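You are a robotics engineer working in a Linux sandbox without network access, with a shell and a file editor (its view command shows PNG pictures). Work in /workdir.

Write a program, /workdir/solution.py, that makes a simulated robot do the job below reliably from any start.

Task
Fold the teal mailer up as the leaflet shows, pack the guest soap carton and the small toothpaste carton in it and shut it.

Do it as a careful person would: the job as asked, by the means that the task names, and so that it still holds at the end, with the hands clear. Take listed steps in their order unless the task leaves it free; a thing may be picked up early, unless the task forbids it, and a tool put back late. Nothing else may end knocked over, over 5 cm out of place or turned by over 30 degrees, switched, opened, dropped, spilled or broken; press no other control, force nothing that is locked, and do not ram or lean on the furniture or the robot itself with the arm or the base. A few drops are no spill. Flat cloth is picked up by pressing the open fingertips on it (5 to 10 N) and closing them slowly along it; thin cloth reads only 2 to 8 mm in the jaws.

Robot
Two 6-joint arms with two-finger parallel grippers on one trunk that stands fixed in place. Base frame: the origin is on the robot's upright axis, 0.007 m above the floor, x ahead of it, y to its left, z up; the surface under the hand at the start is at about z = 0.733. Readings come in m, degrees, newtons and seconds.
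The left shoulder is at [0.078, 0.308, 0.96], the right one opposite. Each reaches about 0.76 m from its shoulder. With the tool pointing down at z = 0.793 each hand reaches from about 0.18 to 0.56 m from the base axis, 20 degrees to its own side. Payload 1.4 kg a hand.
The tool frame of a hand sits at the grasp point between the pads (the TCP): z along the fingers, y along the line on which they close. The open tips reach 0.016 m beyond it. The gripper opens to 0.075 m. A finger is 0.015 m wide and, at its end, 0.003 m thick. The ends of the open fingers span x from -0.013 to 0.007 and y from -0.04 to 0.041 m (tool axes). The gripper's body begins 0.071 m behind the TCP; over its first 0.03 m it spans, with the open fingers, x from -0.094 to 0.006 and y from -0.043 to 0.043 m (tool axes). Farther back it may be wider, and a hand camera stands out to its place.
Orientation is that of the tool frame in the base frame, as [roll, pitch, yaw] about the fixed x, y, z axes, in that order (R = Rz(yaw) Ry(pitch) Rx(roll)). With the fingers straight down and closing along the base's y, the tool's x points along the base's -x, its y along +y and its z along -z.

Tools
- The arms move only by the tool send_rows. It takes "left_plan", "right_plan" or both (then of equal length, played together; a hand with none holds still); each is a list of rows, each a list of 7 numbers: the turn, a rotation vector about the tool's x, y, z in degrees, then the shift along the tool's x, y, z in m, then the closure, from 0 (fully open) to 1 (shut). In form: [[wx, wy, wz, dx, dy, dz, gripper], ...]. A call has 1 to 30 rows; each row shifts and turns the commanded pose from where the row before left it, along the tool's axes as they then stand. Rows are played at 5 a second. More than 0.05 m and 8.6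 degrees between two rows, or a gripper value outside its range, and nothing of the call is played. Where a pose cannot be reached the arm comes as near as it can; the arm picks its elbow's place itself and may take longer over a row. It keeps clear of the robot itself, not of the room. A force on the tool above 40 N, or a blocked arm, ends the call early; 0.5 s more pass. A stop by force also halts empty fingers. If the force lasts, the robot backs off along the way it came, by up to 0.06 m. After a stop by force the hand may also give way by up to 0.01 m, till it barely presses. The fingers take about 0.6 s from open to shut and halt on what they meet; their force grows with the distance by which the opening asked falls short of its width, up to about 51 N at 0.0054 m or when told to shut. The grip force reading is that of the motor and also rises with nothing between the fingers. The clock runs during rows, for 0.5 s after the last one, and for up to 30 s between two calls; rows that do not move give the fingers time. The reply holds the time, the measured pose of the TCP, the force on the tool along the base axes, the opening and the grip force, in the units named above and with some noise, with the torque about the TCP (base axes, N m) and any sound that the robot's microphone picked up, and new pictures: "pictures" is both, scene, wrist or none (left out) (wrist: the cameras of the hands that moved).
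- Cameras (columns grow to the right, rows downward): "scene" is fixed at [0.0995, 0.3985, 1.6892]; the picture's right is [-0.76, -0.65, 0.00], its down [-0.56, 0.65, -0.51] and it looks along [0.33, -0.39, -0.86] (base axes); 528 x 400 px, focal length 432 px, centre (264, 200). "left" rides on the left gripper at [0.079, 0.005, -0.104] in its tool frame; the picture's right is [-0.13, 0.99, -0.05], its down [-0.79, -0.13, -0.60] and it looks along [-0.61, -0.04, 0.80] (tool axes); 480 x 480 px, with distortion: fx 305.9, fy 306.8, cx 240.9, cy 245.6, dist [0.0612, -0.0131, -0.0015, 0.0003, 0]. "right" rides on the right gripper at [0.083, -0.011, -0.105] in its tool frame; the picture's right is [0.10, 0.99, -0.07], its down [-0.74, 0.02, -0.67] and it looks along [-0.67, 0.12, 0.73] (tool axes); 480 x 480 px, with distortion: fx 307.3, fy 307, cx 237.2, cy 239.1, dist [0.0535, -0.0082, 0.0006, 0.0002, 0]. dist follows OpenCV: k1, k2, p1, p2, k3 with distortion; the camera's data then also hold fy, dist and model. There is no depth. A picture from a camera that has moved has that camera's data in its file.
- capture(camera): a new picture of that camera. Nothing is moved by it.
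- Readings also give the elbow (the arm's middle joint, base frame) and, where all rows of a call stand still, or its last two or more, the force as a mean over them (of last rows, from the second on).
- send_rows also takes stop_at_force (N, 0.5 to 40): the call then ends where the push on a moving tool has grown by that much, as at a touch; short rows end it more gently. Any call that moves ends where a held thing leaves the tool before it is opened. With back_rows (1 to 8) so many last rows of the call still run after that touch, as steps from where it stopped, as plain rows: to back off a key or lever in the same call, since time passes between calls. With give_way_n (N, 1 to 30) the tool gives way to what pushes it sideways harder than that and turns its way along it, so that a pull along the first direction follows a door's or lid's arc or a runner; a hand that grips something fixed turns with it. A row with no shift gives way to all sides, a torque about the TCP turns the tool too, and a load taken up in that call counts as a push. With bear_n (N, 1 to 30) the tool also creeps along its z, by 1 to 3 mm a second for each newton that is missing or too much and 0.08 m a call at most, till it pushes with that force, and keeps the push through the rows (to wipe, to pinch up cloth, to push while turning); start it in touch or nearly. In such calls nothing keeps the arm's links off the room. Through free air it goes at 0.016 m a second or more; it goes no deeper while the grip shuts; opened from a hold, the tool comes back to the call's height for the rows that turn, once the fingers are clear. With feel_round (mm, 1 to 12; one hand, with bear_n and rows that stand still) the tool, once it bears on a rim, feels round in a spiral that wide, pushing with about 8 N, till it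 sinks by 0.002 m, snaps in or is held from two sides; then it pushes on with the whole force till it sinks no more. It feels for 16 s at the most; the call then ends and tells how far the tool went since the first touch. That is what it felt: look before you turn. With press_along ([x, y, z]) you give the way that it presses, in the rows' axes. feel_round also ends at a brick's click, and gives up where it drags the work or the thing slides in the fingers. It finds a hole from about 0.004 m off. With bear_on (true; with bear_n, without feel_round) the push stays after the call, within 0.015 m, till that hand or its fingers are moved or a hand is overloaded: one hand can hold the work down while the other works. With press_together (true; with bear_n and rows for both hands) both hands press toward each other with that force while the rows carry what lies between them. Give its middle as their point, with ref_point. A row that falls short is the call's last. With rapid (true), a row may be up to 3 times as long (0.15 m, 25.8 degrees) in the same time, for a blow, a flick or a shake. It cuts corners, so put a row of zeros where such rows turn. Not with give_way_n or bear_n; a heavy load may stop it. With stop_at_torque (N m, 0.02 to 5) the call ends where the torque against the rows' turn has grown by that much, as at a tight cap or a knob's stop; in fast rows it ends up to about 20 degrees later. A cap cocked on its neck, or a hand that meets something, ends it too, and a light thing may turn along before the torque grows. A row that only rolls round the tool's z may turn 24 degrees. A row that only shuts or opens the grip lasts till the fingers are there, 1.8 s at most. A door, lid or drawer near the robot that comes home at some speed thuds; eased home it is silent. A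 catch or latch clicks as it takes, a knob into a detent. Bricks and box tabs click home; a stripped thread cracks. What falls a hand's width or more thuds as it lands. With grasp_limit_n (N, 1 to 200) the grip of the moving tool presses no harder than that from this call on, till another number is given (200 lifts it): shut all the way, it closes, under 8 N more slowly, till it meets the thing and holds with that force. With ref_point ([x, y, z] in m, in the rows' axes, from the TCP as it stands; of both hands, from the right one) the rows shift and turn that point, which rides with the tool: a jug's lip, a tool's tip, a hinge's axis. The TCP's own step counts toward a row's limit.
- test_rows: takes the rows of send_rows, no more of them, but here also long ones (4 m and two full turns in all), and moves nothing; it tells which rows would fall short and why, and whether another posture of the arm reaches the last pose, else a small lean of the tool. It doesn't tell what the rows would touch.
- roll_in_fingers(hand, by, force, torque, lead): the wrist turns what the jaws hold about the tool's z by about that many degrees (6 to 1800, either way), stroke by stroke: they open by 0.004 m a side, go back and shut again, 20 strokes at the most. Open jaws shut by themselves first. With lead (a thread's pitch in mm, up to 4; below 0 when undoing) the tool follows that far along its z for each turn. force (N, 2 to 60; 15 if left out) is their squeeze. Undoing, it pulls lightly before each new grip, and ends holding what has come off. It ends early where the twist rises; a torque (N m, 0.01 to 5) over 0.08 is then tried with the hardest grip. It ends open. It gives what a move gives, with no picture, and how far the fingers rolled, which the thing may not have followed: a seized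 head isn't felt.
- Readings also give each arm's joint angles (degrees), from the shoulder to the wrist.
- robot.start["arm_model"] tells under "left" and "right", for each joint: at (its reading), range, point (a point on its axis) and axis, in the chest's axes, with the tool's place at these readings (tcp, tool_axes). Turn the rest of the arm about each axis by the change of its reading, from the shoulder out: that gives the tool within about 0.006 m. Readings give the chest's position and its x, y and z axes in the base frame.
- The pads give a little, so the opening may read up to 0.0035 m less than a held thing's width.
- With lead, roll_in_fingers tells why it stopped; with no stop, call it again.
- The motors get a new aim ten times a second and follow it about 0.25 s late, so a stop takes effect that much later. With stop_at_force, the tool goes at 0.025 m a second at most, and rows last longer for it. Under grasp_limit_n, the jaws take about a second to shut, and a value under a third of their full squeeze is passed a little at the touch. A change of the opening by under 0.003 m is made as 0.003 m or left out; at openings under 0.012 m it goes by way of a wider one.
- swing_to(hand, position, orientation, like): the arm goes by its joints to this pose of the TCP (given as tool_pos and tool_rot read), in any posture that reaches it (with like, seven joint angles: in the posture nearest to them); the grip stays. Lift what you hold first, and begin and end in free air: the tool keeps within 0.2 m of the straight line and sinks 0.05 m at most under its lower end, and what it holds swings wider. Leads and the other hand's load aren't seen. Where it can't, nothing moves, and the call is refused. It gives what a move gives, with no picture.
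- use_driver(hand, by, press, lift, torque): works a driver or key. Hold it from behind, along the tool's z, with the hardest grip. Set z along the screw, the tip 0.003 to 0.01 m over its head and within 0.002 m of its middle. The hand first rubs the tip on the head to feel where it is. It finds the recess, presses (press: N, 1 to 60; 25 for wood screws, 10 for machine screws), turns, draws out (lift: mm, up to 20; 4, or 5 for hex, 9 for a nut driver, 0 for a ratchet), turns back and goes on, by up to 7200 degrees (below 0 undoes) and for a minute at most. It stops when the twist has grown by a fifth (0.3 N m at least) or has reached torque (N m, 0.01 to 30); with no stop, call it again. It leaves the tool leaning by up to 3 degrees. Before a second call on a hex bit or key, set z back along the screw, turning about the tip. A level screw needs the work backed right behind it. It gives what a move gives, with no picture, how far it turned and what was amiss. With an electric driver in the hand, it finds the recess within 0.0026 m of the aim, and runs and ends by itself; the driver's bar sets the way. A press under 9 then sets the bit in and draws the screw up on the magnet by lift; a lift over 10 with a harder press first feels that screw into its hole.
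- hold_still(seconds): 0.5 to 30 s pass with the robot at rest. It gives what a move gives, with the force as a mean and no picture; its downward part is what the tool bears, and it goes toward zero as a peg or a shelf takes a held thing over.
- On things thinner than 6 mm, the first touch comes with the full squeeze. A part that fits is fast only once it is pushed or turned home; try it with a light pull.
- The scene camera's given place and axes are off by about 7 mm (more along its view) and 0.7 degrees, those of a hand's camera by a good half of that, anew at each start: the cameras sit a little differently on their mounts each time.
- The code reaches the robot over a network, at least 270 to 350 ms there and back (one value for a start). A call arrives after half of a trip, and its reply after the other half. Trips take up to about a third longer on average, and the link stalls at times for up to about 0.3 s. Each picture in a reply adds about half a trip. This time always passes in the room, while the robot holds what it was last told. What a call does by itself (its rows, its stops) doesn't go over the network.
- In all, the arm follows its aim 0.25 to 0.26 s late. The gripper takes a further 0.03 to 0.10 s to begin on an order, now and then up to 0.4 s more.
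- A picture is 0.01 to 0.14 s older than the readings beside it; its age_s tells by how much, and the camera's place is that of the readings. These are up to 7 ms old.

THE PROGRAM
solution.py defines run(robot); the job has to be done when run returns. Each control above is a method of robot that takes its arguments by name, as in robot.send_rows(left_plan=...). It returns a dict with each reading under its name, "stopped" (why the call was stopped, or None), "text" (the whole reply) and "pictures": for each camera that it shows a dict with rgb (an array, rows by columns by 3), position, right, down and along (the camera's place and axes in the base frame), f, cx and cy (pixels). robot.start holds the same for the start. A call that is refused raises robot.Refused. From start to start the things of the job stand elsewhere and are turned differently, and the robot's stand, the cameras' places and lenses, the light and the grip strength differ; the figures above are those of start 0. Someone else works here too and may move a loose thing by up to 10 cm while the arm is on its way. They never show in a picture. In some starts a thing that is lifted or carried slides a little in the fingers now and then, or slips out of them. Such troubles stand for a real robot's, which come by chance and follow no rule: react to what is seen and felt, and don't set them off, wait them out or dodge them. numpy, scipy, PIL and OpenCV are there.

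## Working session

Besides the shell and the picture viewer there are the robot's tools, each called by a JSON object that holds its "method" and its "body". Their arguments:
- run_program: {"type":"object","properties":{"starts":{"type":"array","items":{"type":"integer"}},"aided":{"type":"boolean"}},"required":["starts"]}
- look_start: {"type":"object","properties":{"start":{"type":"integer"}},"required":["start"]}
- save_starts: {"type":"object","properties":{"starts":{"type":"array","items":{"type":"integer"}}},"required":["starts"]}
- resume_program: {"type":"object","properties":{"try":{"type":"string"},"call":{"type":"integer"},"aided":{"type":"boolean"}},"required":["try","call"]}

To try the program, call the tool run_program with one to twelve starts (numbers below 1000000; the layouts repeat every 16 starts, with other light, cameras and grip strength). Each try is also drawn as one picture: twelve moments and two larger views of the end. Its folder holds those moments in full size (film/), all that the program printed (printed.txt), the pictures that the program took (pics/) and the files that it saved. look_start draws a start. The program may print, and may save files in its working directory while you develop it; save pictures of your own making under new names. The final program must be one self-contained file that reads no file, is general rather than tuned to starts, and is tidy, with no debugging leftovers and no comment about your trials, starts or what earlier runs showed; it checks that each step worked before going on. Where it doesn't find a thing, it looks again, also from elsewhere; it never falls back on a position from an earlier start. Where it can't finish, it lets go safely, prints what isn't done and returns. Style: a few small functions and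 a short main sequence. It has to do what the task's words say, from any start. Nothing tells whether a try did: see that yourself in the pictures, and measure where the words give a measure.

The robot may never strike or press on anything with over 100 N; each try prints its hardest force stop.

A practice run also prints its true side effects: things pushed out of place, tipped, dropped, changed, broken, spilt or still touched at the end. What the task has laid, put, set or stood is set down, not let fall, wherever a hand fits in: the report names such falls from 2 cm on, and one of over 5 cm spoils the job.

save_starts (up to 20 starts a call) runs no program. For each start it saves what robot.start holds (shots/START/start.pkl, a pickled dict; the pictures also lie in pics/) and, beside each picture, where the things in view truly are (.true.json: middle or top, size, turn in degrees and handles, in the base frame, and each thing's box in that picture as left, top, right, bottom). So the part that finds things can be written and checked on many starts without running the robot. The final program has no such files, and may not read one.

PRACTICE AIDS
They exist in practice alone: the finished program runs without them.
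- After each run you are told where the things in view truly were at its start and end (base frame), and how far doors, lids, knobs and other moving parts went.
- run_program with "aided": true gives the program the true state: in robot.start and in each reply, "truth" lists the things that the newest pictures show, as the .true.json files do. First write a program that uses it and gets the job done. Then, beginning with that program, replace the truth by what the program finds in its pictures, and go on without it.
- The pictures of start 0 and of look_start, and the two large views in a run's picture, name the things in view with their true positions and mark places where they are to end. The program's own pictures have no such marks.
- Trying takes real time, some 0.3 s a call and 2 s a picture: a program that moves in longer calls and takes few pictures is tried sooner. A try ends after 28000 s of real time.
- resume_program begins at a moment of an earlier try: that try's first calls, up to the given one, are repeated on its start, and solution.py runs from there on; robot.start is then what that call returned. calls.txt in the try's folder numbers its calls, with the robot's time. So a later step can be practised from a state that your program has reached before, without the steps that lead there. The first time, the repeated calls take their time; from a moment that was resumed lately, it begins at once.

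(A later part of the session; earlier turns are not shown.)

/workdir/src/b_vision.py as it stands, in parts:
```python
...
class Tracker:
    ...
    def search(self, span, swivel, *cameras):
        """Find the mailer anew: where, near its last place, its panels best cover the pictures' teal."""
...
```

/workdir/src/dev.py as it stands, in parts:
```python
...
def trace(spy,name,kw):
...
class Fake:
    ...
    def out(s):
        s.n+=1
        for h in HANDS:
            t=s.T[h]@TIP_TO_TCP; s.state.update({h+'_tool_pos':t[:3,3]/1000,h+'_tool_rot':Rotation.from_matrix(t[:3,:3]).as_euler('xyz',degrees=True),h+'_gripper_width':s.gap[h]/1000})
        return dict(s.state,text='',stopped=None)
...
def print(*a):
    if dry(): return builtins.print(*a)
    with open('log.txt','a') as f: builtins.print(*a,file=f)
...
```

```bash
cd /workdir && cat src/b_vision.py
```

```text
# ---------------------------------------------------------------- the mailer's shape

Panel = namedtuple('Panel', 'parent hinge axis outline')
HALF_BOARD = 1.5


def mirrored(points):
    return [(-x, y) for x, y in points[::-1]]


def mailer_panels():
    """The panels of the flat blank. Names that end in + lie on its right, those in - on its left."""
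    panels = {}
    for name, parent, y, half in [
            ('floor', None, 0, [(93, -56.6), (93, 56.6)]),
            ('front', 'floor', -56.6, [(3.5, -109.7), (7.8, -113.5), (9, -118), (89.7, -118), (89.7, -56.6)]),
            ('back', 'floor', 56.6, [(89.7, 56.6), (89.7, 119.9)]),
            ('lid', 'back', 119.9, [(82.3, 119.9), (82.3, 229.5)]),
            ('flap', 'lid', 229.5, [(78, 229.5), (77, 267), (74, 277), (67, 284), (57, 286.5)])]:
        panels[name] = Panel(parent, np.array([0, y, 0]), np.array([np.sign(y), 0, 0]), half + mirrored(half))
    for side, sign, flip in ('+', 1, list), ('-', -1, mirrored):
        for name, parent, x, outline in [
                ('outer', 'floor', 93, [(93, -58), (156.3, -58), (156.3, 58), (93, 58)]),
                ('top', 'outer' + side, 156.3, [(156.3, -53.5), (163, -53.5), (163, 53.5), (156.3, 53.5)]),
                ('inner', 'top' + side, 163, [(163, -53.5), (225, -50.5), (225, 50.5), (163, 53.5)]),
                ('front ear', 'front', 89.7,
                 [(89.7, -117), (119, -115), (143.5, -99), (143.5, -63), (140, -60), (89.7, -60)]),
                ('back ear', 'back', 89.7, [(89.7, 60), (140, 60), (143.5, 63), (143.5, 99), (119, 115), (89.7, 117)]),
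                ('wing', 'lid', 82.3,
                 [(82.3, 123), (96, 125), (110, 134), (124, 149), (137, 170), (137, 204), (82.3, 223)])]:
            panels[name + side] = Panel(parent, np.array([sign * x, 0, 0]), np.array([0, -sign, 0]), flip(outline))
    return panels


PANELS = mailer_panels()
NAMES = list(PANELS)


def draw_blank():
    """Which panel lies where on the flat blank, in half millimetres round the floor's middle; -1 for none."""
    chart = np.full((1281, 1281), -1, np.int16)
    for i, panel in enumerate(PANELS.values()):
        cv2.fillPoly(chart, [np.int32(np.round(np.array(panel.outline) * 2 + 640))], i)
    return chart


BLANK = draw_blank()


def panel_at(points):
    cells = np.clip(np.round(points[..., :2] * 2 + 640), 0, 1280).astype(int)
    return BLANK[cells[..., 1], cells[..., 0]]


def rim_points():
    """Points along all the panels' edges: their panel, their place and the way out of the panel."""
    found = []
    for i, panel in enumerate(PANELS.values()):
        corners = np.c_[panel.outline, np.zeros(len(panel.outline))]
        for a, b in zip(corners, np.roll(corners, -1, 0)):
            n = int(np.linalg.norm(b - a) / 5)
            found += [(i, a + (b - a) * (k + .5) / n, unit(np.cross(b - a, [0, 0, 1]))) for k in range(n)]
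    return map(np.array, zip(*found))


RIM_PANEL, RIM, RIM_OUT = rim_points()
RIM_CUT = panel_at(RIM + RIM_OUT * 1.2) < 0
FACE = np.array([p for p in np.mgrid[-216:217:24, -110:280:24, :1].reshape(3, -1).T if panel_at(p) >= 0])


def panel_poses(box, angles):
    """For each panel, the pose that takes it from the flat blank to its place."""
    poses = [box]
    for panel, angle in zip(list(PANELS.values())[1:], angles):
        poses.append(poses[NAMES.index(panel.parent)] @ about(panel.hinge, turn(panel.axis * angle)))
    return np.array(poses)


def place(poses, points):
    return np.einsum('nij,nj->ni', poses[:, :3, :3], points) + poses[:, :3, 3]


def first_hit(poses, eye, points, skip):
    """At what share of the way from the eye to each point the first panel other than skip is met."""
    nearest = np.full(len(points), np.inf)
    for i, T in enumerate(poses):
        start, ends = apply(inverse(T), eye), apply(inverse(T), points)
        share = start[2] / (start[2] - ends[:, 2] + 1e-9)
        met = (share > 0) & (skip != i) & (panel_at(start + (ends - start) * share[:, None]) == i)
        nearest[met] = np.minimum(nearest, share)[met]
    return nearest


# ---------------------------------------------------------------- pictures

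def arm_balls(hand, T, gap):
    """Balls (x, y, z, radius) that cover a hand and its arm."""
    balls = [(*CAMERA, 19), (45, 0, -125, 9), (15, 0, -127, 9), (-45, 0, -135, 38), (-45, 0, -180, 40)]
    for side in 1, -1:
        balls += [(x, side * (gap / 2 + y), z, r) for x, y, z, r in
                  [(0, 2, -4, 7), (-4, 3, -15, 12), (-11, 6, -32, 19), (-12, 12, -58, 24), (-52, 8, -62, 26)]]
        balls += [(-15, side * 24, -92, 28), (-72, side * 24, -90, 28)]
    q = joints(hand, T)[0]
    out, up = np.array([cos(q[0]), sin(q[0]), 0]), np.array([0, 0, 1])
    elbow = shoulder(hand) + (20 + UPPER_ARM * sin(q[1])) * out + UPPER_ARM * cos(q[1]) * up
    wrist = pose(apply(T, -WRIST_TO_TIP), turn([0, 0, q[0]]) @ turn([0, q[1:4].sum(), 0]))
    links = [apply(wrist, [-65, 0, 0]), *np.linspace(apply(wrist, [0, 0, -WRIST_LINK]), elbow + 40 * up, 6),
             *np.linspace(elbow, shoulder(hand), 6)]
    balls = np.array(balls)
    return np.r_[np.c_[apply(T, balls[:, :3]), balls[:, 3]], np.c_[links, np.full(len(links), 46)]]


class View:
    """A picture with its lens and its camera's pose."""

    def __init__(self, name, picture):
        self.name, self.lens, self.rgb = name, picture, picture['rgb'].astype(np.float32)
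        axes = Rotation.from_matrix(np.c_[picture['right'], picture['down'], picture['along']]).as_matrix()
        self.camera = pose(np.array(picture['position']) * 1000, axes)
        red, self.green, _ = cv2.split(cv2.GaussianBlur(self.rgb, (0, 0), .7))
        self.tint = self.green - red
        self.teal = self.tint > .3 * self.green + 4

    def pixels(self, points, camera=None):
        local = apply(inverse(self.camera if camera is None else camera), points)
        x, y = np.moveaxis(np.clip(local[..., :2] / np.maximum(local[..., 2:], 1e-3), -1.2, 1.2), -1, 0)
        k1, k2, p1, p2, _ = self.lens.get('dist', np.zeros(5))
        r = x * x + y * y
        gain = 1 + k1 * r + k2 * r * r
        x, y = x * gain + 2 * p1 * x * y + p2 * (r + 2 * x * x), y * gain + p1 * (r + 2 * y * y) + 2 * p2 * x * y
        f = self.lens['f']
        return np.stack([self.lens['cx'] + f * x, self.lens['cy'] + self.lens.get('fy', f) * y], -1)

    def outline(self, poses):
        """For each pixel, 1 where a panel would cover it."""
        cover = np.zeros(self.teal.shape, np.float32)
        for i, T in enumerate(poses):
            cv2.fillPoly(cover, [np.int32(self.pixels(apply(T, RIM[RIM_PANEL == i])).round())], 1)
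        return cover

    def shows(self, pixels, margin=4):
        return ((pixels > margin) & (pixels < np.array(self.tint.shape[::-1]) - 1 - margin)).all(-1)


def sample(image, pixels):
    return map_coordinates(image, [pixels[..., 1], pixels[..., 0]], np.float32, order=1, mode='nearest')


def teal_edges(view, pixels, normals, reach):
    """How far along each normal the nearest edge from teal to something else lies; inf where there is none."""
    steps = np.arange(-np.ceil(np.max(reach)) - 3, np.ceil(np.max(reach)) + 3.1, .25)
    line = pixels[:, None] + normals[:, None] * steps[:, None]
    tint, teal = sample(view.tint, line), sample(view.teal, line) > .5
    drop = (tint[:, :-8] - tint[:, 8:])[:, 7:-7]
    peak = (drop[:, 1:-1] >= drop[:, :-2]) & (drop[:, 1:-1] > drop[:, 2:])
    edge = peak & teal[:, 2:-22] & (drop[:, 1:-1] > .3 * tint[:, 2:-22] + 2)
    edge &= (np.reshape(reach, (-1, 1)) < 9) | ~teal[:, 24:]
    away = np.where(edge, steps[12:-12], np.inf)
    away = away[np.arange(len(away)), abs(away).argmin(1)]
    return np.where(abs(away) <= reach, away, np.inf)


def camera_mount(view, tips, gap):
    """The camera's pose on its hand, corrected by where the picture shows the fingertips."""
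    points, along = [], []
    for side in 1, -1:
        corners = np.array([(-24.8, 0, -23), (-6.5, 0, 0), (5, 0, 0), (5, 2.7, 0), (5.3, 6.6, -23)])
        corners = (corners + [0, gap / 2, 0]) * [1, side, 1]
        for a, b, n in zip(corners, corners[1:], (6, 2, 3, 8)):
            points += list(np.linspace(a, b, n + 2)[1:-1])
            along += [(b - a) * side / 100] * n
    points, given, shift = np.array(points), inverse(tips) @ view.camera, np.zeros(3)
    for reach in 20, 14, 8, 4, 3:
        pixels = view.pixels(points + shift, given)
        normals = unit(view.pixels(points + shift + along, given) - pixels) @ [[0, -1], [1, 0]]
        steps = np.arange(-reach - 1, reach + 1.1, .25)
        grey = sample(view.green, pixels[:, None] + normals[:, None] * steps[:, None])
        seen = pixels + normals * steps[4:-4][(grey[:, 8:] - grey[:, :-8]).argmax(1), None]
        shift = least_squares(lambda s: np.r_[((view.pixels(points + s, given) - seen) * normals).sum(1), s / 4],
                              shift, loss='cauchy', f_scale=max(.7, reach / 4)).x
    return pose(-shift) @ given


class Tracker:
    """A Kalman filter over the mailer's pose and creases and the errors of the arms and of the scene camera."""

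    BOX, CREASES, SCENE = slice(0, 6), slice(6, 22), slice(22, 28)
    ZERO, PLAY = {'left': slice(28, 34), 'right': slice(34, 40)}, {'left': slice(40, 46), 'right': slice(46, 52)}
    PLAY_SIZE = np.array([.15, .2, .2, .4, .4, .4])

    def __init__(self, arms):
        self.arms = arms
        self.x = np.r_[400, 0, 740, 0, 0, -90, np.zeros(46)]
        self.cov = np.diag(np.r_[12, 12, 8, .01, .01, 3, np.full(16, .05), [.7] * 3, 6, 6, 10,
                                 np.full(12, 1.6), self.PLAY_SIZE, self.PLAY_SIZE] ** 2)
        self.mount = {}

    @staticmethod
    def box_of(x):
        return pose(x[:3], turn([0, 0, x[5]]) @ turn([x[3], x[4], 0]))

    @property
    def box(self):
        return self.box_of(self.x)

    def angle(self, name):
        return self.x[5 + NAMES.index(name)]

    @property
    def poses(self):
        return panel_poses(self.box, self.x[self.CREASES])

    def panel(self, name):
        return self.poses[NAMES.index(name)]

    def reset(self, index, value, doubt):
        self.cov[index], self.cov[:, index] = 0, 0
        index = np.arange(len(self.x))[index]
        self.x[index], self.cov[index, index] = value, np.square(doubt)

    def expect(self, name, angle, doubt):
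        """Take a crease to be at an angle; with no doubt it is fixed there."""
        self.reset(5 + NAMES.index(name), angle, doubt + .05)

    def loosen(self, shift, swivel, creases=0):
        """Allow for the mailer having slid, and its loose creases having moved."""
        doubt = np.r_[shift, shift, 0, 0, 0, swivel, creases * (self.cov.diagonal()[self.CREASES] > .003), np.zeros(30)]
        self.cov += np.diag(doubt ** 2)

    def shoot(self, name):
        arms = self.arms
        view = View(name, arms.robot.capture(camera=name)['pictures'][name])
        view.given = view.camera
        view.joints = {h: joints(h, arms.reading(h))[0] for h in HANDS}
        view.gaps = {h: arms.width(h) for h in HANDS}
        if name in HANDS and name not in self.mount:
            self.mount[name] = camera_mount(view, arms.reading(name), arms.width(name))
        view.camera = self.camera_of(view, self.x)
        return view

    def hand_of(self, view, hand, x):
        return forward(hand, view.joints[hand] + x[self.ZERO[hand]] + x[self.PLAY[hand]])

    def camera_of(self, view, x):
        if view.name == 'scene':
            return view.given @ pose(x[self.SCENE][3:], turn(x[self.SCENE][:3]))
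        return self.hand_of(view, view.name, x) @ self.mount[view.name]

    def balls(self, view):
        return np.vstack([arm_balls(h, self.hand_of(view, h, self.x), view.gaps[h])[3 * (h == view.name):] for h in HANDS])

    def unhidden(self, view, points):
        """Which points no arm hides."""
        balls, eye = self.balls(view), view.camera[:3, 3]
        rays, centres = points - eye, balls[:, :3] - eye
        share = np.clip(rays @ centres.T / (rays ** 2).sum(1)[:, None], 0, 1)
        return (np.linalg.norm(rays[:, None] * share[..., None] - centres, axis=-1) > balls[:, 3]).all(1)

    def edges(self, view, x):
        """The rim points that should show as edges: their numbers, places on the blank, pixels and normals."""
        view.camera, poses = self.camera_of(view, x), panel_poses(self.box_of(x), x[self.CREASES])
        eye, own = view.camera[:3, 3], poses[RIM_PANEL]
        to_eye = unit(np.einsum('nji,nj->ni', own[:, :3, :3], eye - place(own, RIM)))
        flat = RIM + np.sign(to_eye) * [0, 0, HALF_BOARD]
        points, cut_shows = place(own, flat), (to_eye * RIM_OUT).sum(1)
        pixels, scale = view.pixels(points), view.lens['f'] / np.linalg.norm(points - eye, axis=1)
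        along = unit(view.pixels(place(own, flat + np.cross([0, 0, 1], RIM_OUT))) - pixels)
        normals = along @ [[0, 1], [-1, 0]] * np.sign(to_eye[:, 2:])
        beside = np.c_[normals, np.zeros(len(RIM))] @ view.camera[:3, :3].T * (2 + 2 / scale)[:, None]
        keep = view.shows(pixels) & self.unhidden(view, points) & (abs(to_eye[:, 2]) * scale > .12)
        keep &= np.minimum(first_hit(poses, eye, points, RIM_PANEL), first_hit(poses, eye, points - beside, RIM_PANEL)) > .995
        keep &= np.isinf(first_hit(poses, eye, points + beside, RIM_PANEL)) | RIM_CUT & (cut_shows * scale > .3)
        return np.flatnonzero(keep), flat[keep], pixels[keep], normals[keep]

    def support(self, views, x, name=None):
        """How many of the edge points, of one panel or of all, the pictures confirm, and how many they should."""
        found = due = 0
        for view in views:
            index, _, pixels, normals = self.edges(view, x)
            own = np.full(len(index), True) if name is None else RIM_PANEL[index] == NAMES.index(name)
            found += np.isfinite(teal_edges(view, pixels[own], normals[own], 2)).sum()
            due += own.sum()
        return found, due

    def fit(self, views):
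        """Match the edges over and over, each time in a narrower band."""
        x, prior = self.x.copy(), np.linalg.inv(self.cov)
        for band in 3, 2, 1.3, .8, .5, .3, .15, 0, 0:
            found = [self.edges(view, x) for view in views]

            def across(state):
                poses = panel_poses(self.box_of(state), state[self.CREASES])
                return np.concatenate([(v.pixels(place(poses[RIM_PANEL[i]], flat), self.camera_of(v, state)) * n).sum(1)
                                       for v, (i, flat, _, n) in zip(views, found)])

            slopes = (np.array([across(x + d) for d in np.eye(len(x)) / 100]) - across(x)).T * 100
            doubt = np.sqrt((slopes @ self.cov * slopes).sum(1))
            reach = 3 + band * np.minimum(doubt, 16)
            parts = np.split(reach, np.cumsum([len(f[0]) for f in found]))
            away = np.concatenate([teal_edges(v, f[2], f[3], r) for v, f, r in zip(views, found, parts) if len(r)] + [[]])
            seen = np.isfinite(away)
            slopes, away, scale, step = slopes[seen], away[seen], reach[seen] / 4, np.zeros(len(x))
            for _ in range(4):
                weights = .25 / (scale ** 2 + (away - slopes @ step) ** 2) * np.maximum(scale, 1)
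                information = prior + slopes.T * weights @ slopes
                step = np.linalg.solve(information, slopes.T @ (weights * away) + prior @ (self.x - x))
            x += step
        return x, np.linalg.inv(information)

    def evidence(self, view):
        """For each pixel: 1 where it is teal, 0 where an arm may hide the mailer, else -1."""
        bare = np.float32(~view.teal)
        for *centre, radius in self.balls(view):
            depth = apply(inverse(view.camera), centre)[2]
            if depth > 2 * radius:
                cv2.circle(bare, np.int32(view.pixels(centre)), int(view.lens['f'] * radius / depth), 0, -1)
        return view.teal - bare

    def guess(self, box, angles):
        return panel_poses(box, [angles.get(name, self.angle(name)) for name in NAMES[1:]])

    def choose(self, options, *cameras):
        """Which of several sets of panel poses best matches the mailer's outline in new pictures; in doubt, the last."""
        scores = np.linspace(0, 400, len(options))
        for view in map(self.shoot, cameras):
            evidence = self.evidence(view)
            scores += [(evidence * view.outline(poses)).sum() for poses in options]
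        return int(scores.argmax())

    def gauge(self, angles):
        """Take creases to be near those of their listed angles which the outline shows."""
        options = [dict(zip(angles, values)) for values in zip(*angles.values())]
        for name, angle in options[self.choose([self.guess(self.box, option) for option in options], *HANDS)].items():
            self.expect(name, angle, 6)

    def search(self, span, swivel, *cameras):
        """Find the mailer anew: where, near its last place, its panels best cover the pictures' teal."""
        shape = place(panel_poses(np.eye(4), self.x[self.CREASES])[panel_at(FACE)], FACE)
        spots = self.x[:3] + np.mgrid[-span:span:10, -span:span:10, :1].reshape(3, -1).T
        headings = self.x[5] + np.arange(-swivel, swivel, 5)
        scores = np.zeros((len(headings), len(spots)))
        for view in map(self.shoot, cameras):
            evidence = cv2.blur(self.evidence(view), (9, 9))
            for row, heading in zip(scores, headings):
                pixels = view.pixels(spots[:, None] + shape @ turn([0, 0, heading]).T)
                row += cv2.remap(evidence, np.float32(pixels), None, cv2.INTER_NEAREST).mean(1)
        i, k = np.unravel_index(scores.argmax(), scores.shape)
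        self.reset([0, 1, 5], [*spots[k, :2], (headings[i] + 180) % 360 - 180], [10, 10, 3])

    def look(self, *cameras):
        """Take pictures and fit the state to them. Tells whether they bear it out; if not, it is left as it was."""
        for hand in set(cameras) & set(HANDS):
            self.reset(self.PLAY[hand], 0, self.PLAY_SIZE * (1 + np.linalg.norm(self.arms.force[hand]) / 10))
        self.views = [self.shoot(name) for name in cameras]
        x, cov = self.fit(self.views)
        found, due = self.support(self.views, x)
        if found < .55 * due + 5:
            return False
        self.x, self.cov = x, cov
        for hand in HANDS:
            if not self.arms.force[hand].any():
                self.arms.correct(hand, x[self.ZERO[hand]] + x[self.PLAY[hand]])
        return True


# ---------------------------------------------------------------- the table and the cartons

Carton = namedtuple('Carton', 'name length width tint')
SOAP, TOOTHPASTE = Carton('soap', 78, 50, (5.8, -7.8, 2)), Carton('toothpaste', 105, 28, (-8, 6.5, 1.5))
CELL = 2.5
GRID = np.moveaxis(np.mgrid[130:730:CELL, -800:800:CELL, :1][..., 0], 0, -1)


def disc(radius):
    return cv2.getStructuringElement(cv2.MORPH_ELLIPSE, (int(radius / CELL) * 2 + 1,) * 2)


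def mean_over(image, shape):
    return cv2.filter2D(np.float32(image), -1, np.float32(shape / shape.sum()))


class TableMap:
    """A hand's picture laid out on the table: how each cell's colour differs from the table's, and its edges."""

    def __init__(self, eyes, hand):
        view = eyes.shoot(hand)
        self.level = eyes.x[2] - HALF_BOARD
        low, high = (np.float32(view.pixels(GRID + [0, 0, self.level + height])) for height in (1, 19))
        coarse = GRID[2::4, 2::4] + [0, 0, self.level + 19]
        points = coarse.reshape(-1, 3)
        free = eyes.unhidden(view, points) & np.isinf(first_hit(eyes.poses, view.camera[:3, 3], points, -1))
        free = np.kron(free.reshape(coarse.shape[:2]), np.ones((4, 4), bool)) & view.shows(high)
        self.known = cv2.erode(np.uint8(free), disc(5)) > 0
        light = np.log(cv2.GaussianBlur(view.rgb, (0, 0), 1.2) + 8)
        low, high = (cv2.remap(light, pixels, None, cv2.INTER_LINEAR, borderMode=cv2.BORDER_REPLICATE) for pixels in (low, high))
        self.rough = (cv2.morphologyEx(high, cv2.MORPH_GRADIENT, disc(3)).max(2) > .09) & self.known
        bare = self.known & (cv2.dilate(np.uint8(self.rough), disc(8)) == 0)
        self.colour = np.array([low, high]) - (np.median(high[bare], 0) if bare.any() else 0)
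        self.bare = bare & (abs(self.colour[1]).max(2) < .6)
        weight = self.bare[..., None].repeat(3, 2)
        self.colour -= mean_over(self.colour[1] * weight, disc(110)) / (mean_over(weight, disc(110)) + 1e-3)
        self.grain = np.degrees(np.arctan2(*np.gradient(high.sum(2))[::-1]))

    def match(self, carton):
        """Score, heading and place of the best printed patch of a carton's size and tint with bare table round it."""
        x, y = np.mgrid[-95:96:CELL, -95:96:CELL]
        ring = abs(np.hypot(x, y) - 83) < 12
        clutter = 1 - mean_over(self.bare, ring) / (mean_over(self.known, ring) + .03)
        blank = np.interp(mean_over(self.rough, disc(22)), [0, .2], [.5, 0])
        bright = np.interp(self.colour.max(-1), [-.8, -.4], [0, 1]) * self.known
        foot, top = np.interp(self.colour @ carton.tint, [.1, .8, 5, 7], [0, 1, 1, -1]) * bright
        solid = np.minimum(abs(foot), abs(top))
        best = (-np.inf,)
        for heading in range(-90, 90, 5):
            out = np.maximum(abs(x * cos(heading) + y * sin(heading)) - carton.length / 2,
                             abs(y * cos(heading) - x * sin(heading)) - carton.width / 2)
            inside, rim = np.clip(.5 - out / 4, 0, 1), np.clip(2 - abs(out - 7) / 3, 0, 1)
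            square = .7 * self.rough * (1 + cos(4 * (self.grain - heading)))
            score = mean_over(top + solid + square, inside) / 2 - mean_over(solid, rim) - clutter - blank
            best = max(best, (score.max(), heading, *GRID.reshape(-1, 3)[score.argmax(), :2]))
        return best


def find_carton(maps, carton):
    """The carton's pose on the table by the map that shows it best, or None."""
    score, heading, x, y = max(table.match(carton) for table in maps)
    return pose([x, y, maps[0].level], turn([0, 0, heading])) if score > .45 else None


def bench_top(maps, middle):
    """The bare part of the bench: in each map, the smooth patch that most overlaps what is known to be bench."""
    top = np.zeros(GRID.shape[:2], bool)
    for table in 2 * maps:
        _, patches = cv2.connectedComponents(np.uint8(table.bare))
        votes = np.bincount(patches[table.bare & (top | (abs(GRID - middle)[..., :2] < [60, 330]).all(-1))], minlength=1)
        if votes.max() > 500:
            top |= patches == votes.argmax()
    return top


def free_spot(bare, allowed, wish):
    """The allowed spot nearest to the wished one that has bare bench all round."""
    cost = flat_distance(GRID, wish) - 3000 * mean_over(bare, disc(60)) * allowed
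    return GRID.reshape(-1, 3)[cost.argmin()] + [0, 0, wish[2]]
```

```bash
cd /workdir && cat src/dev.py; cat all.py e31.py t48.py
```

```text
# ======== development harness
import pickle, os, glob, time, traceback
np.set_printoptions(precision=1, suppress=True, linewidth=200)
SHORT={'front wall':'front','back wall':'back','lid':'lid','tuck flap':'flap'}
for s_,S_ in(('right','R'),('left','L')):
    for a_,b_ in(('outer wall','outer'),('wall top','top'),('inner wall','inner'),('front ear','fear'),('back ear','bear'),('lid wing','wing')): SHORT[f'{s_} {a_}']=b_+S_
class Spy:
    def __init__(s,robot,n=0):
        s.r=robot; s.start=robot.start; s.Refused=robot.Refused; s.n=n; s.last=robot.start
    def __getattr__(s,name):
        if name.startswith('__'): raise AttributeError(name)
        def f(**kw):
            s.n+=1
            r=getattr(s.r,name)(**kw)
            if name!='test_rows':
                s.last=r
                if not dry() and JOB[0]: trace(s,name,kw)
                ex=[l for l in r['text'].split('\n') if l and not l.startswith(('clock','left_','left j','right_','right j','chest','pictures','taken'))]
                if ex or r.get('stopped'): print(f'   [{s.n}] TEXT',ex,*[f'{k}={r[k]}' for k in r if r.get('stopped') and k.startswith(HANDS) and 'left the tool' not in r['stopped'] and k.split('_')[0] in r['stopped'] and 'torque' not in k])
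            return r
        return f
TR={}
def trace(spy,name,kw):
    job=JOB[0]; arms=job.arms; F=job.frame; keep=arms.reply; o=[]
    fs=[f.name for f in traceback.extract_stack() if hasattr(Job,f.name) and f.name!='__init__']
    if name=='send_rows':
        arms.reply=spy.last
        for h in HANDS:
            if h+'_plan' in kw: o+=[h[0]+'%.0f,%.0f,%.0f'%tuple((inverse(F)@arms.where(h))[:3,3]),'F%.0f,%.0f,%.0f'%tuple(felt(arms,h)@F[:3,:3]),'w%.0f'%arms.width(h)]+['f%.1f'%np.linalg.norm(arms.force[h])]*(fs[-1:]==['fold'])
        arms.reply=keep
    v=true_angles(spy); B=true_box(spy); T=things(spy)
    if B is not None: v.update(X=B[0,3],Y=B[1,3],Z=B[2,3],yaw=rotvec(B[:3,:3])[2])
    if 'teal mailer' in T: v['tilt']=T['teal mailer']['tilt']
    for n,k in('guest soap carton','s'),('small toothpaste carton','p'):
        if n in T: v.update({k+a:1000*c for a,c in zip('xyz',T[n]['centre'])}); v[k+'tilt']=T[n]['tilt']; v[k+'yaw']=T[n]['yaw']
    ch={k:x for k,x in v.items() if abs(x-TR.get(k,0))>(.7 if k[:3] in('top','out') else 1.4)}; TR.update(ch)
    if o or ch:
        with open('trace.txt','a') as f: builtins.print(spy.n,fs[-1] if fs else '',*o,*[f'{k}={x:.0f}' for k,x in sorted(ch.items())],file=f)
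def things(spy): return {t['name']:t for t in spy.last.get('truth',[])}
def true_angles(spy): return {SHORT[n[12:]]:t['now'] for n,t in things(spy).items() if 'now' in t}
def true_box(spy):
    T=things(spy); m=T.get('teal mailer')
    A=[];W=[]
    if m: A.append((0,0));W.append(m['centre'])
    for n,p in(('front wall',(0,-56.6)),('back wall',(0,56.6)),('right outer wall',(93,0)),('left outer wall',(-93,0))):
        t=T.get('teal mailer '+n)
        if t:
            A.append(p);W.append(t['pivot'])
    if len(A)<2: return m and pose(np.array(m['centre'])*1000,turn([0,0,m['yaw']]))
    A=np.array(A)@[1,1j]; z=np.mean(W,0)[2]*1000; W=np.array(W)@[1000,1000j,0]
    r=np.vdot(A-A.mean(),W-W.mean())+(1e4*np.exp(1j*np.radians(m['yaw'])) if m else 0); r/=abs(r); c=W.mean()-r*A.mean()
    return pose([c.real,c.imag,z],turn([0,0,np.degrees(np.angle(r))]))
def show(arms,B,tag,pics=('scene',),hands=HANDS):
    spy=arms.robot
    for c in pics:
        r=spy.capture(camera=c); im=r['pictures'][c]['rgb']
        cv2.imwrite(f'{spy.n:04d}_{tag}_{c}.jpg',(im if c=='scene' else im[::-1,::-1])[...,::-1])
    m=things(spy).get('teal mailer',{})
    print(f'[{spy.n}]',tag,*[f"{h[0]} {apply(inverse(B),arms.where(h)[:3,3])} e{(arms.where(h)-arms.goal[h])[:3,3]@B[:3,:3]} F{np.array(arms.reply[h+'_force'])@B[:3,:3]} w{arms.width(h):.1f}" for h in hands],m.get('centre'),m.get('yaw'),m.get('tilt'),' '.join(f'{k}={v:.0f}' for k,v in sorted(true_angles(spy).items()) if abs(v)>.5))
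def felt(arms,h):
    q=joints(h,arms.reading(h))[0]; d=joints(h,arms.command[h])[0]-q-arms.lead[h]*JOINT_FRICTION
    w=1/(JOINT_FRICTION*JOINT_STIFFNESS)
    return np.linalg.lstsq(levers(h,q)*w[:,None],np.radians(d)*JOINT_STIFFNESS*w,rcond=None)[0]
def balls(h,T,gap=75):
    q=joints(h,T)[0]; d=np.array([cos(q[0]),sin(q[0]),0]); k=[shoulder(h)+20*d]
    for L,a in zip((UPPER_ARM,FOREARM,WRIST_LINK),(q[1],q[1]+q[2]-ELBOW_BEND,q[1]+q[2]+q[3])): k.append(k[-1]+L*(sin(a)*d+[0,0,cos(a)]))
    W=pose(k[3],turn([0,0,q[0]])@turn([0,q[1:4].sum(),0])); g=gap/2
    H=np.array([(80,0,-123,17),(40,0,-125,6),(10,0,-127,6),(-45,0,-135,32),(-45,0,-180,34)]+[(x,s*y,z,r) for s in(1,-1) for x,y,z,r in[(-5,g+3,-15,8),(-14,g+5,-38,13),(-10,g+3,-60,15),(-55,g+3,-65,15),(-15,20,-92,23),(-72,20,-88,23)]])
    out=[(*apply(W,p[:3]),p[3]) for p in[(-65,0,0,44),(0,0,-74,42)]]+[(*(k[1]+(k[2]-k[1])*t+[0,0,40*(1-t)]),50) for t in np.linspace(0,.8,6)]
    return np.r_[np.c_[apply(T,H[:,:3]),H[:,3]],out]
BALL='cam stalk stalk body wrist'.split()+2*'tip fing fing2 fback base baseb'.split()+['motor','j4']+['fore']*6
def clearance(T,gap,table):
    b={h:balls(h,T[h],gap[h]) for h in HANDS}; L,R=b['left'],b['right']; o={}
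    d=np.linalg.norm(L[:,None,:3]-R[:,:3],axis=-1)-L[:,3,None]-R[:,3]; i,j=divmod(d.argmin(),len(R)); o['arms']=(d.min()-15,BALL[i]+'-'+BALL[j])
    for h in HANDS:
        c=b[h]; d=np.linalg.norm(np.maximum(0,[c[:,0]-168,abs(c[:,1])-380,800-c[:,2],c[:,2]-915]),axis=0)-c[:,3]; o[h[0]+'body']=(d.min()-5,BALL[d.argmin()])
        d=c[:,2]-c[:,3]-table; d[[5,11]]=99; o[h[0]+'table']=(d.min()-5,BALL[d.argmin()])
        q,room=joints(h,T[h]); o[h[0]+'reach']=(room-2,str(q.round()))
    return o
DENSE=np.r_[RIM-RIM_OUT*.7,[p for p in np.mgrid[-224:225:8,-116:286:8,:1].reshape(3,-1).T]]; DENSE=DENSE[panel_at(DENSE)>=0]; DENSE_P=panel_at(DENSE)
def touches(T,gap,x):
    o={}; W=place(panel_poses(Tracker.box_of(x),x[6:22])[DENSE_P],DENSE)
    for h in HANDS:
        X,Y,S=(apply(inverse(T[h]),W)*[1,1,-1]).T; Y=abs(Y); k=[0,23,51,71,87]; g=gap[h]/2
        D={'fing':np.max([X-5,np.interp(S,k,[-6,-25,-51,-72,-90])-X,g-Y,Y-g-np.interp(S,k,[2.7,6.5,16,25,25]),25-S,S-87],0),
           'body':np.max([X-5,-95-X,Y-43,87-S,S-117],0),'cyl':np.max([np.hypot(X+45,Y)-32,117-S,S-200],0)}
        for n,b in zip(BALL,balls(h,T[h])):
            if n in('cam','stalk','motor','j4','fore'): D[n]=np.minimum(D.get(n,99),np.linalg.norm(W-b[:3],axis=1)-b[3])
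        for n,d in D.items():
            for i in set(DENSE_P[d<float(os.environ.get('M',-.5))]): o[f'{h[0]} {n}/{NAMES[i]}']=(d[DENSE_P==i].min(),'')
    return o
class Fake:
    Refused=KeyError
    def __init__(s,start,table):
        s.start=dict(start); s.state=dict(start); s.table=table; s.n=0; s.rows=0; s.gap={h:75 for h in HANDS}
        s.T={h:Arms(s).reading(h) for h in HANDS}; s.G=dict(s.T)
    def out(s):
        s.n+=1
        for h in HANDS:
            t=s.T[h]@TIP_TO_TCP; s.state.update({h+'_tool_pos':t[:3,3]/1000,h+'_tool_rot':Rotation.from_matrix(t[:3,:3]).as_euler('xyz',degrees=True),h+'_gripper_width':s.gap[h]/1000})
        return dict(s.state,text='',stopped=None)
    def swing_to(s,hand,position,orientation):
        s.T[hand]=pose(np.array(position)*1000,Rotation.from_euler('xyz',orientation,degrees=True).as_matrix())@inverse(TIP_TO_TCP); return s.out()
    def send_rows(s,**k):
        w={}
        for i in range(len(k.get('left_plan') or k['right_plan'])):
            s.rows+=1
            for h in HANDS:
                if h+'_plan' in k:
                    r=np.array(k[h+'_plan'][i]); s.T[h]=s.T[h]@TIP_TO_TCP@pose(r[3:6]*1000,turn(r[:3]))@inverse(TIP_TO_TCP); s.gap[h]=75*(1-r[6])
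                    if np.linalg.norm(r[:3])>8.6 or np.linalg.norm(r[3:6])>.05: print('ROW TOO LONG',r)
                    s.G[h]=GOALS[h].pop(0) if GOALS[h] else s.G[h]
            x=EYES[0].x; last=i==len(k.get('left_plan') or k['right_plan'])-1; same=np.allclose(x,getattr(s,'x',x)) or i>12
            for n,v in [x for x in clearance(s.T,s.gap,s.table).items() if 'table' not in x[0]]+list(clearance(s.G,s.gap,s.table).items())+(list(touches(s.G,s.gap,x).items()) if last or same else []):
                if v[0]<w.get(n,(0,))[0]: w[n]=(round(v[0]),v[1],i)
        GOALS['left'].clear(); GOALS['right'].clear()
        s.x=x.copy()
        old=getattr(s,'old',{}); new={n:v for n,v in w.items() if n not in old or s.n-old[n][1]>3 or v[0]<old[n][0]-5}
        s.old={**old,**{n:(v[0] if n in new else old[n][0],s.n) for n,v in w.items()}}
        if new: print(f'  !! call {s.n+1} {sys._getframe(5).f_code.co_name}','; '.join(f'{n} {v[1]} {v[0]} @{v[2]}' for n,v in new.items()))
        return s.out()
    def capture(s,**k): return s.out()
    hold_still=capture
def is_dry(arms): return isinstance(arms.robot.r,Fake)
GOALS={h:[] for h in HANDS}; _row=Arms.step
def _logged(self,hand,stop): GOALS[hand].append(stop.pose); return _row(self,hand,stop)
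Arms.step=_logged
EYES=[None]; _init=Tracker.__init__
def _noted(self,arms): _init(self,arms); EYES[0]=self
Tracker.__init__=_noted
def overlay(tr,view,x=None,k=1):
    x=tr.x if x is None else x
    i,flat,px,n=tr.edges(view,x); d=teal_edges(view,px,n,2) if len(i) else []
    im=cv2.resize(np.uint8(view.rgb),None,fx=k,fy=k,interpolation=cv2.INTER_CUBIC)
    for p,e in zip(px,d): cv2.circle(im,tuple(np.int32(np.round((p+.5)*k-.5))),1,(255,255,0) if np.isfinite(e) else (255,0,0),-1)
    return (im if view.name=='scene' else im[::-1,::-1])[...,::-1]
CFG={'pics':True}
_look=Tracker.look
def _dev_look(self,*cams,**k):
    spy=self.arms.robot
    if not isinstance(spy,Spy): return _look(self,*cams,**k)
    if is_dry(self.arms):
        for h in HANDS: self.mount.setdefault(h,inverse(Arms(spy).reading(h))@View(h,spy.start['pictures'][h]).camera)
        return True
    before=(self.x.copy(),self.cov.copy())
    ok=_look(self,*cams,**k); vs=self.views; B=true_box(spy); A=true_angles(spy)
    name=lambda n:n.replace('front ear','fear').replace('back ear','bear').replace('+','R').replace('-','L')
    ang=' '.join(f"{name(n)}={self.angle(n):.0f}/{A.get(name(n),np.nan):.0f}" for n in NAMES[1:] if abs(self.angle(n)-A.get(name(n),self.angle(n)))>3 or abs(self.angle(n)-LASTA.get(n,0))>2.5)
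    LASTA.update({n:self.angle(n) for n in NAMES[1:] if name(n)+'=' in ang})
    print(f'[{spy.n}] look'+('' if ok else ' FAILED'),*[v.name[0]+'%d/%d'%self.support([v],self.x) for v in vs],self.x[[0,1,5]].round().astype(int),'' if B is None else f'err{(self.x[:3]-B[:3,3]).round().astype(int)}',ang)
    for v in vs: cv2.imwrite(f'{spy.n:04d}_{v.name}.jpg',overlay(self,v))
    pickle.dump((before,[(v.name,v.lens,v.joints,v.gaps) for v in vs],self.mount,dict(self.arms.force),k,A,B),open(f'look{spy.n:04d}.pkl','wb'))
    return ok
LASTA={}
Tracker.look=_dev_look
_search=Tracker.search
def _dev_search(self,span,swivel,*c):
    if isinstance(self.arms.robot,Spy) and is_dry(self.arms):
        if swivel>100: B=true_box(self.arms.robot); self.x[:3]=B[:3,3]; self.x[5]=rotvec(B[:3,:3])[2]
        return
    _search(self,span,swivel,*c)
    if len(c)>1: print('SEARCH',self.x[[0,1,5]])
Tracker.search=_dev_search
def save(job,name):
    r=job.arms.robot; job.arms.robot=None; rep=job.arms.reply; job.arms.reply=None
    pickle.dump(({k:({tuple(c):T for c,T in v.items()} if k=='cartons' else v) for k,v in vars(job).items() if k not in('arms','eyes')},vars(job.arms),{k:v for k,v in vars(job.eyes).items() if k not in('arms','views')},r.n,LASTA),open(f'ck_{name}.pkl','wb'))
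    job.arms.robot=r; job.arms.reply=rep; print(f'== ck {name} call {r.n}')
def load(robot,run,name):
    a,b,c,n,l=pickle.load(open(f'/workdir/runs/{run}/ck_{name}.pkl','rb'))
    job=Job(Spy(robot,n)); vars(job).update(a); vars(job.arms).update({k:v for k,v in b.items() if v is not None}); vars(job.eyes).update(c); LASTA.update(l)
    if isinstance(robot,Fake): robot.T=dict(job.arms.command); robot.G=dict(job.arms.goal); robot.gap=dict(job.arms.gap); robot.n=n-1; robot.table=job.eyes.x[2]-1.5; job.arms.reply=robot.out()
    return job
def rep(job,tag,h,off=(0,0,0)):
    arms=job.arms; F=job.frame
    if is_dry(arms): return
    B=true_box(arms.robot)
    print(arms.robot.n,tag,apply(inverse(F)@arms.where(h),off),'F',felt(arms,h)@F[:3,:3],*[f'{k}={v:.0f}' for k,v in sorted(true_angles(arms.robot).items()) if abs(v-LASTT.get(k,0))>.9],'' if B is None else (inverse(F)@B)[:3,3].round().astype(int))
    LASTT.update({k:v for k,v in true_angles(arms.robot).items() if abs(v-LASTT.get(k,0))>.9})
LASTT={}
JOB=[None]; _jinit=Job.__init__; _move=Arms.move
def _jnoted(self,robot): _jinit(self,robot); JOB[0]=self
Job.__init__=_jnoted
import sys
def _dev_move(self,paths,**k):
    _move(self,paths,**k); f=sys._getframe(1).f_code.co_name
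    if f in CFG.get('rep',()):
        h=list(paths)[-1]
        if f in CFG.get('shoot',()): [self.robot.capture(camera=c) for c in HANDS]
        rep(JOB[0],f'{f[:7]} {h[0]} w{self.width(h):.0f}',h)
Arms.move=_dev_move

CNAME={SOAP:'guest soap carton',TOOTHPASTE:'small toothpaste carton'}
def dry(): return JOB[0] is not None and is_dry(JOB[0].arms)
_tm=TableMap.__init__; _fc=find_carton; _choose=Tracker.choose; _holds=Job.holds; _tabs=Job.seat_tabs
def _dev_tm(self,eyes,hand):
    if dry(): self.level=eyes.x[2]-1.5; self.bare=np.ones(GRID.shape[:2],bool); return
    _tm(self,eyes,hand)
    if JOB[0]:
        spy=eyes.arms.robot; self.truth=things(spy); self.n=spy.n
        pickle.dump((eyes.x,eyes.mount,hand,{k:v for k,v in eyes.arms.reply.items() if k!='pictures'},spy.last),open(f'map{spy.n:04d}.pkl','wb'))
TableMap.__init__=_dev_tm
def find_carton(maps,carton):
    if dry():
        if JOB[0].cartons.get(carton) is not None: return JOB[0].cartons[carton]
        t=things(JOB[0].arms.robot)[CNAME[carton]]; return pose([*np.array(t['centre'][:2])*1000,maps[0].level],turn([0,0,t['yaw']]))
    o=[]
    for m in maps:
        b=m.match(carton); t=m.truth.get(CNAME[carton]); e=None if t is None else np.array(b[2:])-np.array(t['centre'][:2])*1000
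        o.append(f"{b[0]:.2f}"+(f"{e.round().astype(int)}{(b[1]-t['yaw']+90)%180-90:.0f}" if t and np.linalg.norm(e)<50 else 'x'))
    print(f'[{maps[-1].n}]',carton.name[:5],*o)
    return _fc(maps,carton)
def _dev_choose(self,o,*a):
    if dry(): return len(o)-1
    vs=[]; sh=self.shoot; self.shoot=lambda n:(vs.append(sh(n)),vs[-1])[1]; r=_choose(self,o,*a); del self.shoot
    S=np.array([[(self.evidence(v)*v.outline(p)).sum() for p in o] for v in vs])
    print(f'[{self.arms.robot.n}]','choose' if r==len(o)-1 else 'CHOOSE',r,*[v.name[0]+str(np.int32(k-k[-1])[:-1]) for v,k in zip(vs,S)])
    return r
Tracker.choose=_dev_choose
_inside=Job.find_inside; _require=Job.require; _flush=Job.is_flush; _width=Arms.width
def _dev_inside(self,h,y):
    if dry():
        with suppress(AttributeError): _inside(self,h,y)
        CFG['k']=CFG.get('k',0)+1; return 24*(CFG['k']%2)
    r=_inside(self,h,y); B=true_box(self.arms.robot); T=things(self.arms.robot)
    print(f'[{self.arms.robot.n}] inside',r,*[apply(inverse(B),np.array(T[n]['centre'])*1000).round() for n in CNAME.values() if n in T and B is not None]); return r
Job.find_inside=_dev_inside
def _dev_flush(self):
    if dry():
        with suppress(Exception): _flush(self)
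        return True
    m=np.ptp; np.ptp=lambda a:(print('tops',a,true_angles(self.arms.robot).get('lid')),m(a))[1]
    try: return _flush(self)
    finally: np.ptp=m
Job.is_flush=_dev_flush
Arms.width=lambda self,h: 5 if dry() and sys._getframe(1).f_code.co_name=='fold_wing' else _width(self,h)
def _dev_require(self,lo,hi,*n):
    if dry(): return
    print('require',*['%s %.0f %d/%d'%(k,self.eyes.angle(k),*self.eyes.support(self.eyes.views,self.eyes.x,k)) for k in n]); _require(self,lo,hi,*n)
Job.require=_dev_require
Job.holds=lambda self,h,c: dry() or _holds(self,h,c) or bool(print(f'[{self.arms.robot.n}] NOT HELD',c.name,self.arms.width(h)))
def _dev_tabs(self,h):
    if dry(): self.arms.clicks=2
    return _tabs(self,h)
Job.seat_tabs=_dev_tabs
def steps(job,first=0,last=99):
    for i,(name,step) in list(enumerate(STEPS))[first:last+1]:
        step(job); save(job,str(i+1))

import builtins
def print(*a):
    if dry(): return builtins.print(*a)
    with open('log.txt','a') as f: builtins.print(*a,file=f)
def run(robot):
    try: main(robot)
    except Exception as e:
        t=traceback.extract_tb(e.__traceback__); m=('EXC',repr(e),[(f.name,f.lineno) for f in t[2:]]); print(*m)
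        if not dry():
            builtins.print(*m)
            for c in ('scene',*HANDS): robot.capture(camera=c)
def auto(robot,run,name):
    here=Arms(robot); best=[]
    for d in glob.glob(f'/workdir/runs/{run}_*/ck_{name}.pkl'):
        b=pickle.load(open(d,'rb'))[1]; best.append((sum(np.linalg.norm((b['command'][h]-here.reading(h))[:3,3]) for h in HANDS),d.split('/')[-2]))
    t=robot.start['clock']
    for e,d in sorted(best):
        n=pickle.load(open(f'/workdir/runs/{d}/ck_{name}.pkl','rb'))[3]
        if abs(robot.start['chest position'][2])>0 and clock_of(d,n,t): return load(robot,d,name)
def clock_of(d,n,t):
    for l in open(f'/workdir/runs/{d}/calls.txt'):
        w=re.findall(r'[\d.]+',l)
        if w and w[0]==str(n): return abs(float(w[1])-t)<1.5
def fine(job,tag,h='right'):
    a=job.arms; A=true_angles(a.robot); S=h[0].upper(); T=inverse(job.frame)@a.where(h)
    builtins.print(a.robot.n,tag,T[:3,3].round(1),'F',felt(a,h)@job.frame[:3,:3],f"w{a.width(h):.1f} g{a.reply[h+'_finger_force']:.0f}",*[f"{k}={A.get(k+S,np.nan):.1f}" for k in('outer','top','inner')],'clicks',a.clicks)
def main(robot):
    steps(Job(Spy(robot)))
def main(robot):
    job=load(robot,'079_start16','8'); steps(job,8)
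import sys,re,glob
for d in sorted(glob.glob('runs/079_*')+glob.glob('runs/08[13]_*')):
    S={};out={'r':[],'l':[]}
    for l in open(d+'/trace.txt'):
        for k,v in re.findall(r'(\w+)=(-?\d+)',l): S[k]=int(v)
        w=l.split()
        if len(w)>2 and w[1]=='fold_wing':
            h=w[2][0]; x,y,z=map(int,w[2][1:].split(',')); g=int(w[4][1:])
            out[h].append(f"{abs(x)},{56-y+g//2},{z}:{S.get('wing'+h.upper(),0)}")
    for h in 'rl':
        if out[h]: print(d[5:],h,' '.join(out[h][3:9]))
```

```bash
cd /workdir && cat > t49.py <<'E'
import sys,re,glob
for d in sorted(sum([glob.glob('runs/'+a) for a in sys.argv[1:]],[])):
    S={};out={'r':[],'l':[]};h='r'
    for l in open(d+'/trace.txt'):
        for k,v in re.findall(r'(\w+)=(-?\d+)',l): S[k]=int(v)
        w=l.split()
        if len(w)>2 and w[1]=='fold_lid': h='l'
        if len(w)>2 and w[1]=='fold_wing':
            m=re.search(r' '+h+r'(-?\d+),(-?\d+),(-?\d+) F\S+ w(\d+)',l)
            if m:
                x,y,z,g=map(int,m.groups())
                out[h].append(f"{abs(x)},{56-y+g//2},{z}:{S.get('wing'+h.upper(),0)}")
    for h in 'rl':
        if out[h]: print(d[5:],h,' '.join(out[h][:10]))
E
python3 t49.py '086*' '087*'; for s in 51 58 62; do ./lg 087_start$s 8 4; done
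```

```text
086_start16 r 121,5,106:8 120,25,112:23 120,29,112:29 115,34,109:39 103,40,111:63 95,35,116:75 81,44,114:100 67,41,113:120 61,23,113:146 51,6,111:172
086_start16 l 124,2,108:16 124,22,111:45 121,28,111:54 114,26,115:62 105,31,114:77 95,30,119:91 84,32,119:107 71,33,117:121 64,16,118:142 58,-2,117:172
087_start48 r 123,3,110:9 122,21,114:16 121,29,114:23 118,36,114:37 105,46,113:69 96,38,118:84 83,46,116:105 70,39,116:125 62,24,116:149 53,5,114:172
087_start48 l 125,2,110:16 122,23,111:42 120,31,111:52 111,32,114:62 102,35,114:76 93,32,117:90 80,38,117:107 69,31,118:123 59,22,116:140 56,0,115:172
087_start51 r 121,3,108:9 119,24,113:21 118,32,114:30 112,38,114:47 101,41,116:64 92,40,118:80 80,42,117:100 66,41,114:119 59,23,115:144 51,6,113:172
087_start51 l 128,0,107:17 125,23,109:44 122,32,111:56 114,35,113:66 106,33,117:77 97,31,117:56 77,35,118:38 67,30,117:38 59,14,120:38 57,12,120:36
087_start55 r 122,5,110:7 122,24,113:18 119,32,115:32 114,37,114:46 103,40,114:64 93,38,114:81 81,44,113:101 68,39,114:120 60,24,113:146 51,5,112:172
087_start55 l 126,1,110:18 124,21,112:40 119,37,112:64 113,27,115:66 103,31,117:82 96,30,116:91 80,34,116:111 69,31,117:126 61,17,116:144 56,-1,115:172
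087_start58 r 121,5,110:10 120,25,114:22 120,32,115:31 114,44,114:54 103,43,115:70 94,40,117:84 79,44,118:107 67,42,114:123 61,25,114:145 54,8,112:172
087_start58 l 126,3,109:18 124,22,110:40 121,38,110:58 113,35,114:66 104,36,115:79 95,40,114:71 74,30,120:39 66,31,117:39 58,18,117:37 56,17,117:37
087_start61 r 125,3,111:7 123,24,113:24 119,32,115:38 112,38,115:51 102,37,118:63 93,40,118:79 80,42,119:99 69,40,117:116 60,25,117:142 52,6,117:172
087_start61 l 124,3,110:17 123,25,113:40 121,32,115:50 113,35,117:62 104,38,117:76 94,37,119:91 80,40,118:107 70,31,119:123 61,15,120:145 57,-1,117:172
087_start62 r 123,5,109:11 123,23,113:21 121,35,113:37 116,39,113:48 104,43,114:70 95,36,117:82 82,43,117:104 68,43,116:120 61,24,117:144 53,6,114:172
087_start62 l 126,0,108:18 123,20,110:40 119,34,110:57 111,33,114:66 102,36,116:79 96,38,116:67 74,30,120:39 66,32,116:39 58,16,118:36 57,13,117:34
== ck 8 call 368
[372] look s53/60 l98/112 r139/160 [420   4 -85] err[-1  4  0] 
EXC Trouble('the left wing does not fold') [('steps', 1649), ('fold_lid', 1348), ('fold_wing', 1287)]
== ck 8 call 406
[410] look s136/155 l102/112 r141/157 [422  -5 -88] err[ 1  1 -1] lid=1/-0
EXC Trouble('the left wing does not fold') [('steps', 1649), ('fold_lid', 1348), ('fold_wing', 1287)]
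== ck 8 call 431
[435] look s55/62 l119/135 r160/180 [416  -1 -89] err[-1 -4 -2] innerR=99/96
EXC Trouble('the left wing does not fold') [('steps', 1649), ('fold_lid', 1348), ('fold_wing', 1287)]
```

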